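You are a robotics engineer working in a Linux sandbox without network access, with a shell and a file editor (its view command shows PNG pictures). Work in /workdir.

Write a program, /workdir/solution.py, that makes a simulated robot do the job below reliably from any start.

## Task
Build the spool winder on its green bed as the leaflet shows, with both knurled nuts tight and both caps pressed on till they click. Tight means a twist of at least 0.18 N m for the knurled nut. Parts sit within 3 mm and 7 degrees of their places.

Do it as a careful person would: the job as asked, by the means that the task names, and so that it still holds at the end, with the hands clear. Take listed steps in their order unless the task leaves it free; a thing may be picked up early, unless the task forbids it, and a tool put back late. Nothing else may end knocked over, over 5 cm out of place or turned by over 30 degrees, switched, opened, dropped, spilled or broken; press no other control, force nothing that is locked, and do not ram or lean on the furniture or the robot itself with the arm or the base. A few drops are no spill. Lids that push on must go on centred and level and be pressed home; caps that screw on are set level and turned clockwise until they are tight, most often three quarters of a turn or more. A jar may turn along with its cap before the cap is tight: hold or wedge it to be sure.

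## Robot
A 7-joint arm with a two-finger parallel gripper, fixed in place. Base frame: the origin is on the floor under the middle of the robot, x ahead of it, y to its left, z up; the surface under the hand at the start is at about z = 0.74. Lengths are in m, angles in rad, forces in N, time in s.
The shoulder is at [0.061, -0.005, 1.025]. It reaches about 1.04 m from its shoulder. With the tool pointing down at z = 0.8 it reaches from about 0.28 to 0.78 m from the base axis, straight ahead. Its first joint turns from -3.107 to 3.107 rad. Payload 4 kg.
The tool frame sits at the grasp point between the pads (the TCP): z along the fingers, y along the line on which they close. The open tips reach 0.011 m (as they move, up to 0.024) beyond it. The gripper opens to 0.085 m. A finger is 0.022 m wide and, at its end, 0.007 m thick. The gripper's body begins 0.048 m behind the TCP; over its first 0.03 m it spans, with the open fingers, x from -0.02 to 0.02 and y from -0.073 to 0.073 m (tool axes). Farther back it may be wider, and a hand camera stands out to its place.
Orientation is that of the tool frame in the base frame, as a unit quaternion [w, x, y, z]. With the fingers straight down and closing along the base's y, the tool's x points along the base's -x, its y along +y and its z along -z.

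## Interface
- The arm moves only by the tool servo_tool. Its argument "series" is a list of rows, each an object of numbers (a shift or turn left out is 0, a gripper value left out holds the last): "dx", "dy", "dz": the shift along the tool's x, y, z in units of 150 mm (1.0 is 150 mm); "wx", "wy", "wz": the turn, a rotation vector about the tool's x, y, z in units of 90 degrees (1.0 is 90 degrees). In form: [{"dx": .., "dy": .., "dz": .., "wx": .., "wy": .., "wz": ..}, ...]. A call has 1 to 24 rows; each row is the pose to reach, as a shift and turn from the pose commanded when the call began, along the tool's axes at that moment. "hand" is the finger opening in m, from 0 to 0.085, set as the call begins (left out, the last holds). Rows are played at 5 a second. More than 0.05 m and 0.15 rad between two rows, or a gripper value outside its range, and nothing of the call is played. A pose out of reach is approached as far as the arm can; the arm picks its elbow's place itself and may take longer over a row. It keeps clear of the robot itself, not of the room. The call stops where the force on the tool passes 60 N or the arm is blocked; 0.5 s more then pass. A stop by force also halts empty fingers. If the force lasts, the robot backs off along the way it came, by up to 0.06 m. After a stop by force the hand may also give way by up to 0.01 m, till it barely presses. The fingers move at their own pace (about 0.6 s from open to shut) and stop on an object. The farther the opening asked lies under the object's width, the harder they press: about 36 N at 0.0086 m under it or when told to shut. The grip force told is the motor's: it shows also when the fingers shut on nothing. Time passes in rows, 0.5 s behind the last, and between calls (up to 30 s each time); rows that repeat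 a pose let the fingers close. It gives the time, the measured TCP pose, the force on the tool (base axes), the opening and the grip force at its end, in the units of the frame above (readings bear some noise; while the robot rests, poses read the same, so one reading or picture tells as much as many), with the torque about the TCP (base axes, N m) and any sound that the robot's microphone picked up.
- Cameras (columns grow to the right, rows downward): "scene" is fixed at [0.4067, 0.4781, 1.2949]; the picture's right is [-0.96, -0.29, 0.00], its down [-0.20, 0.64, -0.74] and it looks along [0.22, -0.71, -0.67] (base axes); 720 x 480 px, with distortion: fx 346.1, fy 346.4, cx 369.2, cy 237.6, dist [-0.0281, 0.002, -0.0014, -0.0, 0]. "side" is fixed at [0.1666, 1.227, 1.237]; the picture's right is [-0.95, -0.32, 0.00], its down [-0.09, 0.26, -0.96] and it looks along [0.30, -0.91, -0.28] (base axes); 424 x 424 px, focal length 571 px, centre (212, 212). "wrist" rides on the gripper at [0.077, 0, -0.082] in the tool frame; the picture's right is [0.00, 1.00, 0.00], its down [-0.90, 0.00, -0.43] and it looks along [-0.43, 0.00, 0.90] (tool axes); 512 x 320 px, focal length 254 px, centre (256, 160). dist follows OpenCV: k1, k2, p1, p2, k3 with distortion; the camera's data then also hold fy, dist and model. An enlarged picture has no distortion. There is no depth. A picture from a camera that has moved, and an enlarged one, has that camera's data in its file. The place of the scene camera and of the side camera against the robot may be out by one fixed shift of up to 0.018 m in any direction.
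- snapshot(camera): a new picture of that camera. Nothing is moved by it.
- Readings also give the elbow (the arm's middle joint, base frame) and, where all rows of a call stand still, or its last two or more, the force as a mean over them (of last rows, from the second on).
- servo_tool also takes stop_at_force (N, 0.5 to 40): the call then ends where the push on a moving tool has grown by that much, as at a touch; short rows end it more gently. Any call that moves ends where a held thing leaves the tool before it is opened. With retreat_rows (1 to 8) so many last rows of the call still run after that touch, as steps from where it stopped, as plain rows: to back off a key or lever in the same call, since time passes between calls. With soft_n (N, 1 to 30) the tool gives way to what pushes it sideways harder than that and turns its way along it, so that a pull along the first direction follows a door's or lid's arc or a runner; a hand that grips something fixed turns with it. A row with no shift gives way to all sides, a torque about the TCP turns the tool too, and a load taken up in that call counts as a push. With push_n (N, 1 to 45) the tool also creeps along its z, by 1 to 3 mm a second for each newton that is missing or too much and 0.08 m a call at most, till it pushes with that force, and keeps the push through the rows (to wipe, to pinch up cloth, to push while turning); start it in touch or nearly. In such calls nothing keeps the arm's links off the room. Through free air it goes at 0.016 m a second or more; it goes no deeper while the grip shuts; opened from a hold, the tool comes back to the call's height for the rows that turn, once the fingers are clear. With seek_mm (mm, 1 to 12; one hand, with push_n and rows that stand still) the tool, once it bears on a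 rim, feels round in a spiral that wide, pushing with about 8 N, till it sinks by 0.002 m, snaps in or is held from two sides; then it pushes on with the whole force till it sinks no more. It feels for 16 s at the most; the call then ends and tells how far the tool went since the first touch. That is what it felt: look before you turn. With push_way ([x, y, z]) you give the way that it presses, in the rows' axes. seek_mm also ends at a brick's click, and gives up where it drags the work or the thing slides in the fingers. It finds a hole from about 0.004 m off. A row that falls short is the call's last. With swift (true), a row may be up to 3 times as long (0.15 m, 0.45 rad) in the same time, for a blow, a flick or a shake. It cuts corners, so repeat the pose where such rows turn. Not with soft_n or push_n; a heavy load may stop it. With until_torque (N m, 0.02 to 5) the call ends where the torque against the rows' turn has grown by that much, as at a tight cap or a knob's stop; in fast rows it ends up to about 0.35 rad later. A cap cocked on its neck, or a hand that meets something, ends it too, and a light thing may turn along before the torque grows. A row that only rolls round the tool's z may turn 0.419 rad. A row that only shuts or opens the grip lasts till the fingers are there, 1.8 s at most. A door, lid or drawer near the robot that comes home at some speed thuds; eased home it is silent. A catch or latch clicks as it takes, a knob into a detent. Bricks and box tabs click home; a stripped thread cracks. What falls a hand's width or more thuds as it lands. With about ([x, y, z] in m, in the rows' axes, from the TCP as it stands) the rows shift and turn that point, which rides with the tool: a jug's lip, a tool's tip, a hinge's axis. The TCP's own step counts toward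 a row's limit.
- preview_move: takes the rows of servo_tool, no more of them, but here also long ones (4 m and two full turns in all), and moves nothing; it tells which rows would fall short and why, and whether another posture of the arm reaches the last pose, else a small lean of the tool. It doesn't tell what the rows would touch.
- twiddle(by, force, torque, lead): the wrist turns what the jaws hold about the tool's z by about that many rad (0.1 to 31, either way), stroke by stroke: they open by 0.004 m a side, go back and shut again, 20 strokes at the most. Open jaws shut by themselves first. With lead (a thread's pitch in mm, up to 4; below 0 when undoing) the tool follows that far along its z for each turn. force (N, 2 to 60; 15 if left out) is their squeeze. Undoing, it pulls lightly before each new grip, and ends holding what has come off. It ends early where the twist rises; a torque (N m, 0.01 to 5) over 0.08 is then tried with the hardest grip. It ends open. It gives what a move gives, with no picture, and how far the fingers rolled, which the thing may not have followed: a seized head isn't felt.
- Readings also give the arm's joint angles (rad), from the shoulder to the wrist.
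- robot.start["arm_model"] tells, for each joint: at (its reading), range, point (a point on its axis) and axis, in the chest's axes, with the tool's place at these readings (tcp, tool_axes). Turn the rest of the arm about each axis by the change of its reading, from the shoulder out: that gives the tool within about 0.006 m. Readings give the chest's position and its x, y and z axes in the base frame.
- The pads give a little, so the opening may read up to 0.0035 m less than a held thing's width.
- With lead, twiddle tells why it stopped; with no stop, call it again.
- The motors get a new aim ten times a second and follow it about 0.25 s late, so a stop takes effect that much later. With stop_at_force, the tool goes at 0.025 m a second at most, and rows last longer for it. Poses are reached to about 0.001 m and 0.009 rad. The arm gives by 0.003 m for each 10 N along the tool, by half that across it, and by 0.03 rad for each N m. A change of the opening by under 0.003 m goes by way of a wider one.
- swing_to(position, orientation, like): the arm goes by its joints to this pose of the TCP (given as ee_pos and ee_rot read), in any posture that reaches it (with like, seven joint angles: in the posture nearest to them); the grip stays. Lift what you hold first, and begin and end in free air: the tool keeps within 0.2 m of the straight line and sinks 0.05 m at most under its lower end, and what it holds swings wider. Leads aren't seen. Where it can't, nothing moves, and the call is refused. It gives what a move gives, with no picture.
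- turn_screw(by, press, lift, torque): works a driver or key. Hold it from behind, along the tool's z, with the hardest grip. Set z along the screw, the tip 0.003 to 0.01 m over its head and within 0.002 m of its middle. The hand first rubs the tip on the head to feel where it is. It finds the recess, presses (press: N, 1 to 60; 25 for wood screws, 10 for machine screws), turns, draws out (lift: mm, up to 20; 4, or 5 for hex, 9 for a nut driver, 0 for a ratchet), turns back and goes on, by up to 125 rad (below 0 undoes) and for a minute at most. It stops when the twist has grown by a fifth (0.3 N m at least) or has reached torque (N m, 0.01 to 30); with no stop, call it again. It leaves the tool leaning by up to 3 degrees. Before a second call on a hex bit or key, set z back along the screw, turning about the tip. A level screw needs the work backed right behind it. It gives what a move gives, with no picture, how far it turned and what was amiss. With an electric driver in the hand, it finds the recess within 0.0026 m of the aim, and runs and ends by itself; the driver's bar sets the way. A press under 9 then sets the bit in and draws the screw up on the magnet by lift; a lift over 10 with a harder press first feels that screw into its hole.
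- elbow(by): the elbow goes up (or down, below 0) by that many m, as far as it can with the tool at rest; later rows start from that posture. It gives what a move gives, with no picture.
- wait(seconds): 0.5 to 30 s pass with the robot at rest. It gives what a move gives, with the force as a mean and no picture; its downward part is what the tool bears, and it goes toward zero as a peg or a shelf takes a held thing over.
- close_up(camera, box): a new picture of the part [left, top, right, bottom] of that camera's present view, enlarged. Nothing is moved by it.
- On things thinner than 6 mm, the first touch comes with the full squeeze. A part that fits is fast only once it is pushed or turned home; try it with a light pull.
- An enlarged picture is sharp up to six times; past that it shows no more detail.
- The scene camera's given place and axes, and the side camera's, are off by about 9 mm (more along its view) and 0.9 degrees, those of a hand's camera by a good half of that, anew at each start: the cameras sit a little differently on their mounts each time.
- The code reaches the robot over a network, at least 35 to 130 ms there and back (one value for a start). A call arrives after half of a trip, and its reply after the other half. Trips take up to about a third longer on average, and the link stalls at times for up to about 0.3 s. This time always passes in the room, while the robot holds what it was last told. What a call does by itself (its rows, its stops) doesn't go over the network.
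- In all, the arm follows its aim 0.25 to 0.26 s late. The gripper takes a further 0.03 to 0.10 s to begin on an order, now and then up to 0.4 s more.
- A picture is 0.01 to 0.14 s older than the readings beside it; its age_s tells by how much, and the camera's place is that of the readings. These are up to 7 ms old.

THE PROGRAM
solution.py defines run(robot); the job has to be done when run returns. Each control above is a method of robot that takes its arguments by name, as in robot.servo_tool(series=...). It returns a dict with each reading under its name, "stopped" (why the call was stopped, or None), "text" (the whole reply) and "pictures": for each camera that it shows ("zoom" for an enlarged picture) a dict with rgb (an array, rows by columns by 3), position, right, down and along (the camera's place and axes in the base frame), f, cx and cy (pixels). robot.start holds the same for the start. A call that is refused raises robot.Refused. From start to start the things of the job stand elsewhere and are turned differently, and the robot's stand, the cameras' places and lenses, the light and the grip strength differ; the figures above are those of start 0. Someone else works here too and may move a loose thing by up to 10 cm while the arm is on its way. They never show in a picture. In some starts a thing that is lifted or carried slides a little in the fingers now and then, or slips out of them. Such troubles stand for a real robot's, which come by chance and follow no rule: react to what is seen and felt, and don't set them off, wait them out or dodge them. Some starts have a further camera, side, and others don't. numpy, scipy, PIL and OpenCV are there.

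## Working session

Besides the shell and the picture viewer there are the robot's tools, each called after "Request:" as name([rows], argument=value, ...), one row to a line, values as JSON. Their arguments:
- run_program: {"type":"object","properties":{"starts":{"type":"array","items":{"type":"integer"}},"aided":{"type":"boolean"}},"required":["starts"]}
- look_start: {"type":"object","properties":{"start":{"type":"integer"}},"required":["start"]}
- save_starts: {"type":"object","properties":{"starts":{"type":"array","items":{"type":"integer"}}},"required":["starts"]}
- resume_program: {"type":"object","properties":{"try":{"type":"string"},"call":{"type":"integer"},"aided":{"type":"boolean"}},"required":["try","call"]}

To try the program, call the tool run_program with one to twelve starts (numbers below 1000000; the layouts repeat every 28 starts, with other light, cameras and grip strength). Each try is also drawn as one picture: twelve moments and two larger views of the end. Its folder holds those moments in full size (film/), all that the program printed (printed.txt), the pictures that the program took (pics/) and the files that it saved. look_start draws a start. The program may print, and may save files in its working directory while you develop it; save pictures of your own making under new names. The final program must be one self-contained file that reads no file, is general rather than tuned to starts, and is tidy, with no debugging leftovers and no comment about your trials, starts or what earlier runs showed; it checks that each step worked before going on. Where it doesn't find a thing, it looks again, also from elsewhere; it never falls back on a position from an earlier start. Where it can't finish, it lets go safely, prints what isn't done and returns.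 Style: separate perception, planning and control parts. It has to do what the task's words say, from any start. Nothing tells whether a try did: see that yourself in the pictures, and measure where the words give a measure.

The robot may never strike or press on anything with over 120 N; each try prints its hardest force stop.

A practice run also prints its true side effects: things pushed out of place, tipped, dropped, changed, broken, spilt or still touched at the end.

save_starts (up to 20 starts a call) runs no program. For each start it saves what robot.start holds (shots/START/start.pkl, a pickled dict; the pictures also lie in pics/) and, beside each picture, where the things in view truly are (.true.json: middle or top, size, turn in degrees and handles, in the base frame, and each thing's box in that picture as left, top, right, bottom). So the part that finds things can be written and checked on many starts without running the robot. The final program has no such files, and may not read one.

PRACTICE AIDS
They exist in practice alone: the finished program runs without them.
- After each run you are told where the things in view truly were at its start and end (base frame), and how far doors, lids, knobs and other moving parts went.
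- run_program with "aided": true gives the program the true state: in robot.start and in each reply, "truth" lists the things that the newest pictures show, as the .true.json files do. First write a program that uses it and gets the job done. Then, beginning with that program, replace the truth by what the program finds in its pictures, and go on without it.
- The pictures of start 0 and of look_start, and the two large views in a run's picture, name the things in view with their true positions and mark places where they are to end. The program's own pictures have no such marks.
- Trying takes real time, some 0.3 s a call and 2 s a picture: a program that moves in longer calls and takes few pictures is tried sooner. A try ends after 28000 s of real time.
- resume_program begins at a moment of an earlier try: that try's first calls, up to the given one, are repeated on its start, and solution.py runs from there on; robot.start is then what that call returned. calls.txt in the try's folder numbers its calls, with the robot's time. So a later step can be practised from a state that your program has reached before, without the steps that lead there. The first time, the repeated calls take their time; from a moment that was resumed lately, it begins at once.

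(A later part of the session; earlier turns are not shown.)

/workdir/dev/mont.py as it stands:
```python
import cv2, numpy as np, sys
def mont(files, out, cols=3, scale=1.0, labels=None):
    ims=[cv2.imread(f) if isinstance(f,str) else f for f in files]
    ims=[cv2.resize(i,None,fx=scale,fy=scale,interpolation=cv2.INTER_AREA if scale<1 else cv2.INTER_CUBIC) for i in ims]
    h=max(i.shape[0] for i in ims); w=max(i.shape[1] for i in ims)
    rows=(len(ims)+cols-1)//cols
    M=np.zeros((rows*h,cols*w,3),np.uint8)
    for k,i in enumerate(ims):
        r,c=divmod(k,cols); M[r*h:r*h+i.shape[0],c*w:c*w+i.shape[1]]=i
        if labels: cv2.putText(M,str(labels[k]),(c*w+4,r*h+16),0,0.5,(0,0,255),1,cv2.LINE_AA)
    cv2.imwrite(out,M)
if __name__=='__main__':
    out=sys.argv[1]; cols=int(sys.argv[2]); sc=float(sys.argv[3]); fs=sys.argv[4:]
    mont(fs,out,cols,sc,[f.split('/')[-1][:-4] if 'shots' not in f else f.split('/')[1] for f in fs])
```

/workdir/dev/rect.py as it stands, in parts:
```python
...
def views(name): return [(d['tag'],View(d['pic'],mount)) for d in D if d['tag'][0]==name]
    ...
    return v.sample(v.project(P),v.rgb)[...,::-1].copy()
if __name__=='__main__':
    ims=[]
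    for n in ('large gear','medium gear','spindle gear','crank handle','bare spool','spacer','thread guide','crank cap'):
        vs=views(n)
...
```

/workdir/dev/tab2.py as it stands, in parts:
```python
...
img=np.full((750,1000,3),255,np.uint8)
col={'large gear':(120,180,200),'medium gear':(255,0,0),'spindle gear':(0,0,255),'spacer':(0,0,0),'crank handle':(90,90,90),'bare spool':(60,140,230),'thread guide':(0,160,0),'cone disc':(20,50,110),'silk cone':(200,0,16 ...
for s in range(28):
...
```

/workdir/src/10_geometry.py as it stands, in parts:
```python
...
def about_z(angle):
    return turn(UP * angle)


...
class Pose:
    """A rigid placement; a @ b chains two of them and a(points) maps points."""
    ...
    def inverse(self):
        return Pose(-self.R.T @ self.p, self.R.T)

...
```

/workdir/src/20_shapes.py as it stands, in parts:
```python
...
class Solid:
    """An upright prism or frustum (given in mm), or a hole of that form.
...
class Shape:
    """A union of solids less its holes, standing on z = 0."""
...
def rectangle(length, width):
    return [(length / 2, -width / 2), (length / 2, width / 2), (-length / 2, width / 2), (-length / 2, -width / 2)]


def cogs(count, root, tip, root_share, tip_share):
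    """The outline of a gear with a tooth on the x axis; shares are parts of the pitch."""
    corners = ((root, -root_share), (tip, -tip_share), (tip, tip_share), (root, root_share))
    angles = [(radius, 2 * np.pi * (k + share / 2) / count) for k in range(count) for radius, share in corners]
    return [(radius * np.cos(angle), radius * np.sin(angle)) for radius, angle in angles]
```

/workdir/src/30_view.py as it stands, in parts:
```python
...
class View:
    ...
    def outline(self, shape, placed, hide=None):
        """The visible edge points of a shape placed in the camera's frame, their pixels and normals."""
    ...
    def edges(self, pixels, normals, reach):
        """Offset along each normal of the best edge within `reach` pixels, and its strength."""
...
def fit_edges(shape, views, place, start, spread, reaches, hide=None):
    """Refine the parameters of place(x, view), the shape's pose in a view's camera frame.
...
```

View /workdir/pics/g1.png

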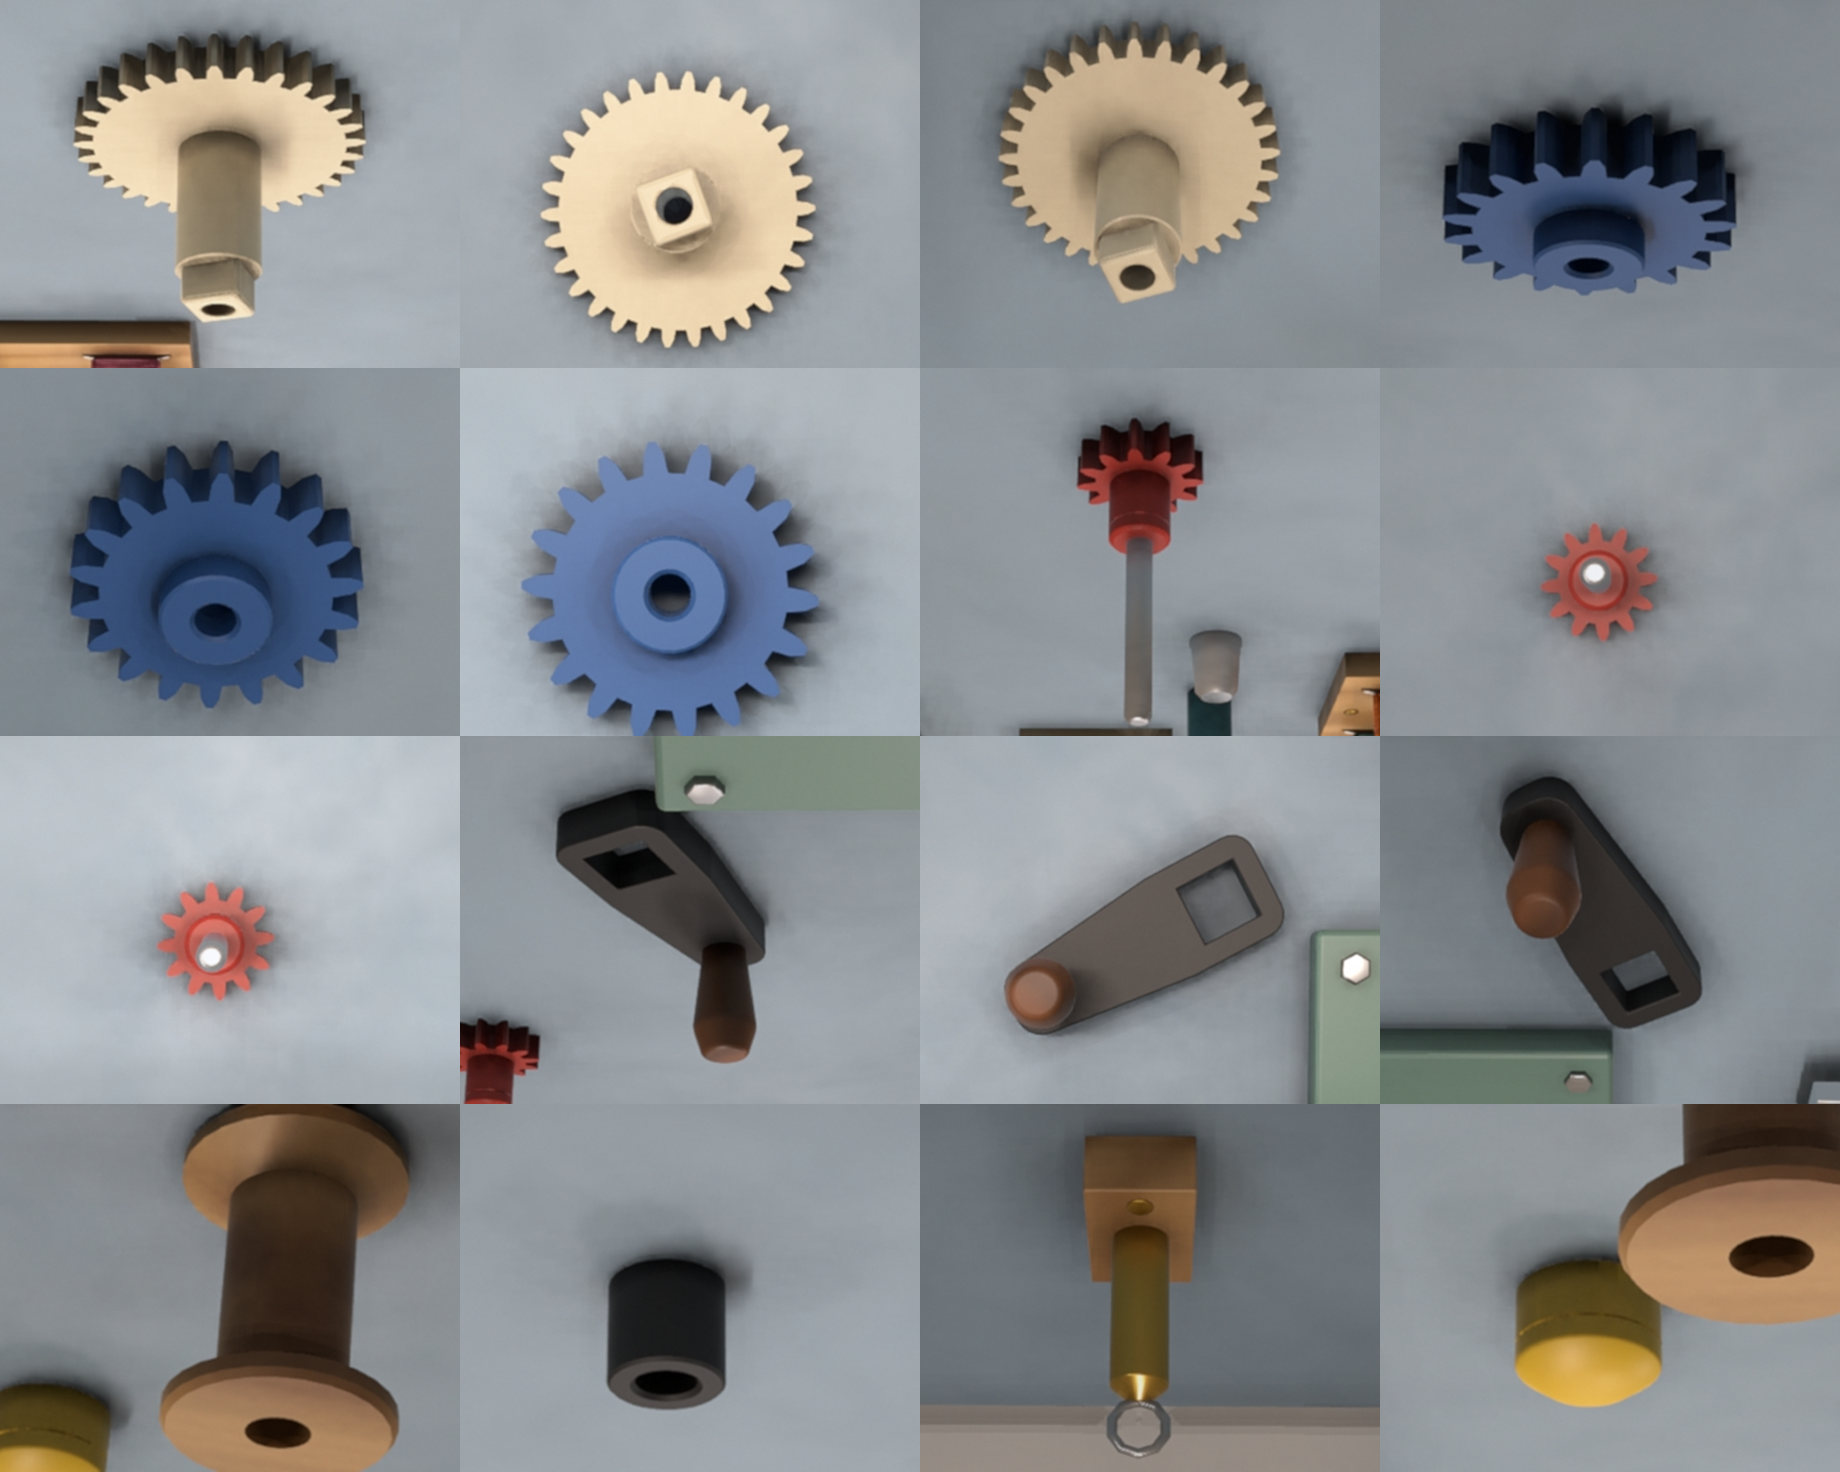

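```bash
cd /workdir; cat > dev/dims.py <<'EOF'
exec(open('dev/rect.py').read().split("if __name__")[0])
from scipy.spatial import cKDTree
def crank_outline(p):
    a,w,k,L,w2,c=p['a'],p['w'],p['k'],p['L'],p['w2'],p['c']
    half=[(L,w2-c*1.0),(L-c*0.3,w2-c*0.33),(L-c*1.0,w2),(k,w),(-a+c,w),(-a+0.3*c,w-0.3*c),(-a,w-c)]
    return [(x-20,y) for x,y in half]+[(x-20,-y) for x,y in half[::-1]]
S={
'large gear':(dict(root=33,tip=38.2,rs=0.55,ts=0.2,h=10,hub=10,hh=44,sq=13.5,H=54,bore=4.2),lambda p:Shape(Solid(cogs(30,p['root'],p['tip'],p['rs'],p['ts']),0,p['h']),Solid(p['hub'],p['h'],p['hh'],creases=('top','foot')),Solid(rectangle(p['sq'],p['sq']),p['hh'],p['H']),Solid(p['bore'],0,p['H'],hole=True))),
'medium gear':(dict(root=18.6,tip=23.7,rs=0.55,ts=0.2,h=10,hub=8.5,H=15,bore=3.7),lambda p:Shape(Solid(cogs(18,p['root'],p['tip'],p['rs'],p['ts']),0,p['h']),Solid(p['hub'],p['h'],p['H'],creases=('top','foot')),Solid(p['bore'],0,p['H'],hole=True))),
'spindle gear':(dict(root=11.4,tip=16.5,rs=0.55,ts=0.2,h=10,hub=7.5,hh=26,sh=3,H=73.5),lambda p:Shape(Solid(cogs(12,p['root'],p['tip'],p['rs'],p['ts']),0,p['h']),Solid(p['hub'],p['h'],p['hh'],creases=('top','foot')),Solid(p['sh'],p['hh'],p['H']))),
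'spacer':(dict(r=8.3,H=15.7,bore=5),lambda p:Shape(Solid(p['r'],0,p['H']),Solid(p['bore'],0,p['H'],hole=True))),
'cone disc':(dict(r=23.5,H=10,bore=6),lambda p:Shape(Solid(p['r'],0,p['H']),Solid(p['bore'],0,p['H'],hole=True))),
'knurled nut':(dict(r=12.7,z=3,H=13.6,bore=4.8,r0=9),lambda p:Shape(Solid(p['r'],p['z'],p['H']),Solid(p['bore'],0,p['H'],hole=True))),
'crank cap':(dict(r=10.5,h=11.5,t=0.5,H=15),lambda p:Shape(Solid(p['r'],0,p['h'],creases=()),Solid(p['r'],p['h'],p['H'],p['t'],creases=()))),
'spool cap':(dict(r=8.5,h=11.5,t=0.6,H=15),lambda p:Shape(Solid(p['r'],0,p['h'],creases=()),Solid(p['r'],p['h'],p['H'],p['t'],creases=()))),
'bare spool':(dict(r=14.8,f=3,core=8,f2=37,H=39.7,bore=3.8),lambda p:Shape(Solid(p['r'],0,p['f']),Solid(p['core'],p['f'],p['f2'],creases=()),Solid(p['r'],p['f2'],p['H'],creases=()),Solid(p['bore'],0,p['H'],hole=True))),
'silk cone':(dict(r=21,f=5,r1=20,r2=13.5,h=64,r3=9,r4=7.5,H=74),lambda p:Shape(Solid(p['r'],0,p['f'],creases=()),Solid(p['r1'],p['f'],p['h'],p['r2']/p['r1'],creases=()),Solid(p['r3'],p['h'],p['H'],p['r4']/p['r3'],creases=('foot',)))),
'thread guide':(dict(r=6,f=16,h=50,H=54,t=0.3),lambda p:Shape(Solid(p['r'],p['f'],p['h'],creases=('foot',)),Solid(p['r'],p['h'],p['H'],p['t'],creases=()))),
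'crank handle':(dict(a=13.5,w=13.5,k=13,L=58.5,w2=9.5,c=6,h=10,sq=15,kx=49,r0=5.5,r1=7.5,kh=34,r2=5,H=40),lambda p:Shape(Solid(crank_outline(p),0,p['h'],at=(20,0)),Solid(rectangle(p['sq'],p['sq']),0,p['h'],hole=True),Solid(p['r0'],p['h'],p['kh'],p['r1']/p['r0'],at=(p['kx'],0),creases=()),Solid(p['r1'],p['kh'],p['H'],p['r2']/p['r1'],at=(p['kx'],0),creases=()))),
'gear bridge':(dict(L=222,W=34,z=12,H=20,a=-97,b=-46,c=48.4,d=97,ra=5,rb=11,rc=8.5),lambda p:Shape(Solid(rectangle(p['L'],p['W']),p['z'],p['H']),*[Solid(p[r],p['z'],p['H'],at=(p[x],0),hole=True) for x,r in (('a','ra'),('b','rb'),('c','rc'),('d','ra'))])),
}
out=[]
for name in (sys.argv[1:] or S):
    p0,mk=S[name]; vs=views(name); c=vs[0][0][1]; yaw=np.radians(vs[0][0][2]); vs=[v for t,v in vs if t[1]==c]
    x=np.r_[c[0],c[1],yaw]
    if name=='crank handle': x[:2]-=0.0225*np.array([np.cos(yaw),np.sin(yaw)])
    place=lambda x,v:v.camera.inverse()@Pose([x[0],x[1],0.74],about_z(x[2]))
    sh=mk(p0)
    if 'gear' in name and 'bridge' not in name:
        n={'l':30,'m':18,'s':12}[name[0]]
        fits=[fit_edges(sh,vs,place,x+[0,0,k*np.pi/2/n],[2e-3,2e-3,0.05],(6,4,3)) for k in range(-2,2)]; print([round(f[1],2) for f in fits]); x=max(fits,key=lambda f:f[1])[0]
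    x,share=fit_edges(sh,vs,place,x,[2e-3,2e-3,0.05],(10,6,4,3))
    keys=list(p0); y=np.array([p0[k] for k in keys],float); y0=y.copy(); sc=np.array([0.05 if abs(v)<1 else 1. for v in y])
    for reach in (8,6,5,4,3,3,2):
        sh=mk(dict(zip(keys,y))); E=[]
        for v in vs:
            pts,px,nr=v.outline(sh,place(x,v)); o,s=v.edges(px,nr,reach); E.append((px,nr,o,s))
        def shift(sh2,x2):
            r=[]
            for v,(px,nr,o,s) in zip(vs,E):
                _,p2,n2=v.outline(sh2,place(x2,v))
                if len(px)==0: continue
                d,i=cKDTree(np.c_[p2,n2*10]).query(np.c_[px,nr*10]); r.append(np.where(d<1.5,((p2[i]-px)*nr).sum(1),0))
            return np.concatenate(r)
        J=[shift(mk(dict(zip(keys,y+d*0.02))),x)/0.02 for d in np.diag(sc)]+[shift(sh,x+d*0.02)/0.02 for d in np.diag([1e-3,1e-3,0.02])]
        J=np.array(J).T; g=np.concatenate([e[2] for e in E]); t=np.clip(np.concatenate([e[3] for e in E])/12,0,1)**2; st=np.zeros(J.shape[1])
        for s_ in (reach,reach/2,1):
            w=t/(1+((g-J@st)/s_)**2)**2; st=np.linalg.solve((J.T*w)@J+3*np.eye(len(st)),(J.T*w)@g)
        y+=st[:-3]*sc; x+=st[-3:]*[1e-3,1e-3,0.02]
    sh=mk(dict(zip(keys,y))); x,share=fit_edges(sh,vs,place,x,[2e-3,2e-3,0.05],(3,2))
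    print(name,len(vs),round(share,2),x[:2].round(4),c,round(np.degrees(x[2]-yaw),1),{k:round(float(v),2) for k,v in zip(keys,y)})
    for v in vs[:2]:
        im=v.rgb[...,::-1].copy()
        for p in v.outline(sh,place(x,v))[1]: cv2.circle(im,(int(p[0]*16),int(p[1]*16)),8,(0,255,0),-1,cv2.LINE_AA,4)
        out.append(im[:,76:436])
mont(out,'pics/g1.png',6,0.92)
EOF
time python3 dev/dims.py
```

```text
[0.5, 0.47, 0.79, 0.79]
large gear 4 0.96 [0.4696 0.239 ] [0.47, 0.239, 0.767] 0.6 {'root': 33.21, 'tip': 38.14, 'rs': 0.64, 'ts': 0.24, 'h': 9.14, 'hub': 10.61, 'hh': 44.58, 'sq': 14.17, 'H': 54.08, 'bore': 4.28}
[0.36, 0.36, 0.56, 0.37]
medium gear 3 0.86 [0.3671 0.0283] [0.367, 0.029, 0.748] 0.3 {'root': 18.71, 'tip': 23.61, 'rs': 0.68, 'ts': 0.2, 'h': 9.13, 'hub': 8.57, 'H': 15.39, 'bore': 3.41}
[0.59, 0.66, 0.82, 0.57]
spindle gear 3 0.93 [0.6806 0.2559] [0.681, 0.256, 0.777] -0.1 {'root': 11.63, 'tip': 16.4, 'rs': 0.7, 'ts': 0.21, 'h': 9.2, 'hub': 6.71, 'hh': 24.66, 'sh': 3.41, 'H': 73.16}
spacer 4 0.81 [0.4251 0.1047] [0.425, 0.105, 0.748] 0.0 {'r': 8.19, 'H': 16.31, 'bore': 4.88}
cone disc 5 0.78 [ 0.738  -0.1061] [0.738, -0.106, 0.745] -0.0 {'r': 23.71, 'H': 9.88, 'bore': 5.94}
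knurled nut 6 0.84 [ 0.6736 -0.1842] [0.674, -0.184, 0.747] 0.0 {'r': 12.45, 'z': 4.2, 'H': 14.03, 'bore': 5.03, 'r0': 9.0}
crank cap 5 0.95 [ 0.4399 -0.0149] [0.44, -0.014, 0.747] 0.0 {'r': 10.41, 'h': 12.05, 't': 0.57, 'H': 15.44}
spool cap 6 0.91 [ 0.5352 -0.1768] [0.535, -0.176, 0.747] 0.0 {'r': 8.43, 'h': 11.89, 't': 0.59, 'H': 15.09}
bare spool 5 0.86 [ 0.4211 -0.0963] [0.421, -0.096, 0.76] 0.0 {'r': 14.9, 'f': 3.19, 'core': 8.43, 'f2': 37.36, 'H': 40.38, 'bore': 4.1}
silk cone 6 0.91 [ 0.4624 -0.2937] [0.463, -0.293, 0.777] 0.0 {'r': 20.78, 'f': 5.09, 'r1': 20.71, 'r2': 14.51, 'h': 65.75, 'r3': 9.62, 'r4': 8.41, 'H': 73.05}
thread guide 3 0.89 [ 0.6898 -0.3056] [0.69, -0.305, 0.774] -0.0 {'r': 6.6, 'f': 14.14, 'h': 49.6, 'H': 53.28, 't': 0.35}
crank handle 4 0.87 [0.6266 0.1296] [0.616, 0.15, 0.76] -0.0 {'a': 14.62, 'w': 13.69, 'k': 12.81, 'L': 58.98, 'w2': 9.32, 'c': 4.96, 'h': 10.45, 'sq': 15.7, 'kx': 48.19, 'r0': 6.01, 'r1': 8.48, 'kh': 32.2, 'r2': 6.09, 'H': 39.62}
gear bridge 8 1.0 [ 0.6914 -0.017 ] [0.692, -0.017, 0.756] -0.2 {'L': 221.55, 'W': 33.47, 'z': 20.46, 'H': 20.61, 'a': -97.04, 'b': -46.06, 'c': 48.27, 'd': 96.84, 'ra': 4.89, 'rb': 11.87, 'rc': 8.8}
real	0m23.565s
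user	0m23.386s
sys	0m0.225s
```

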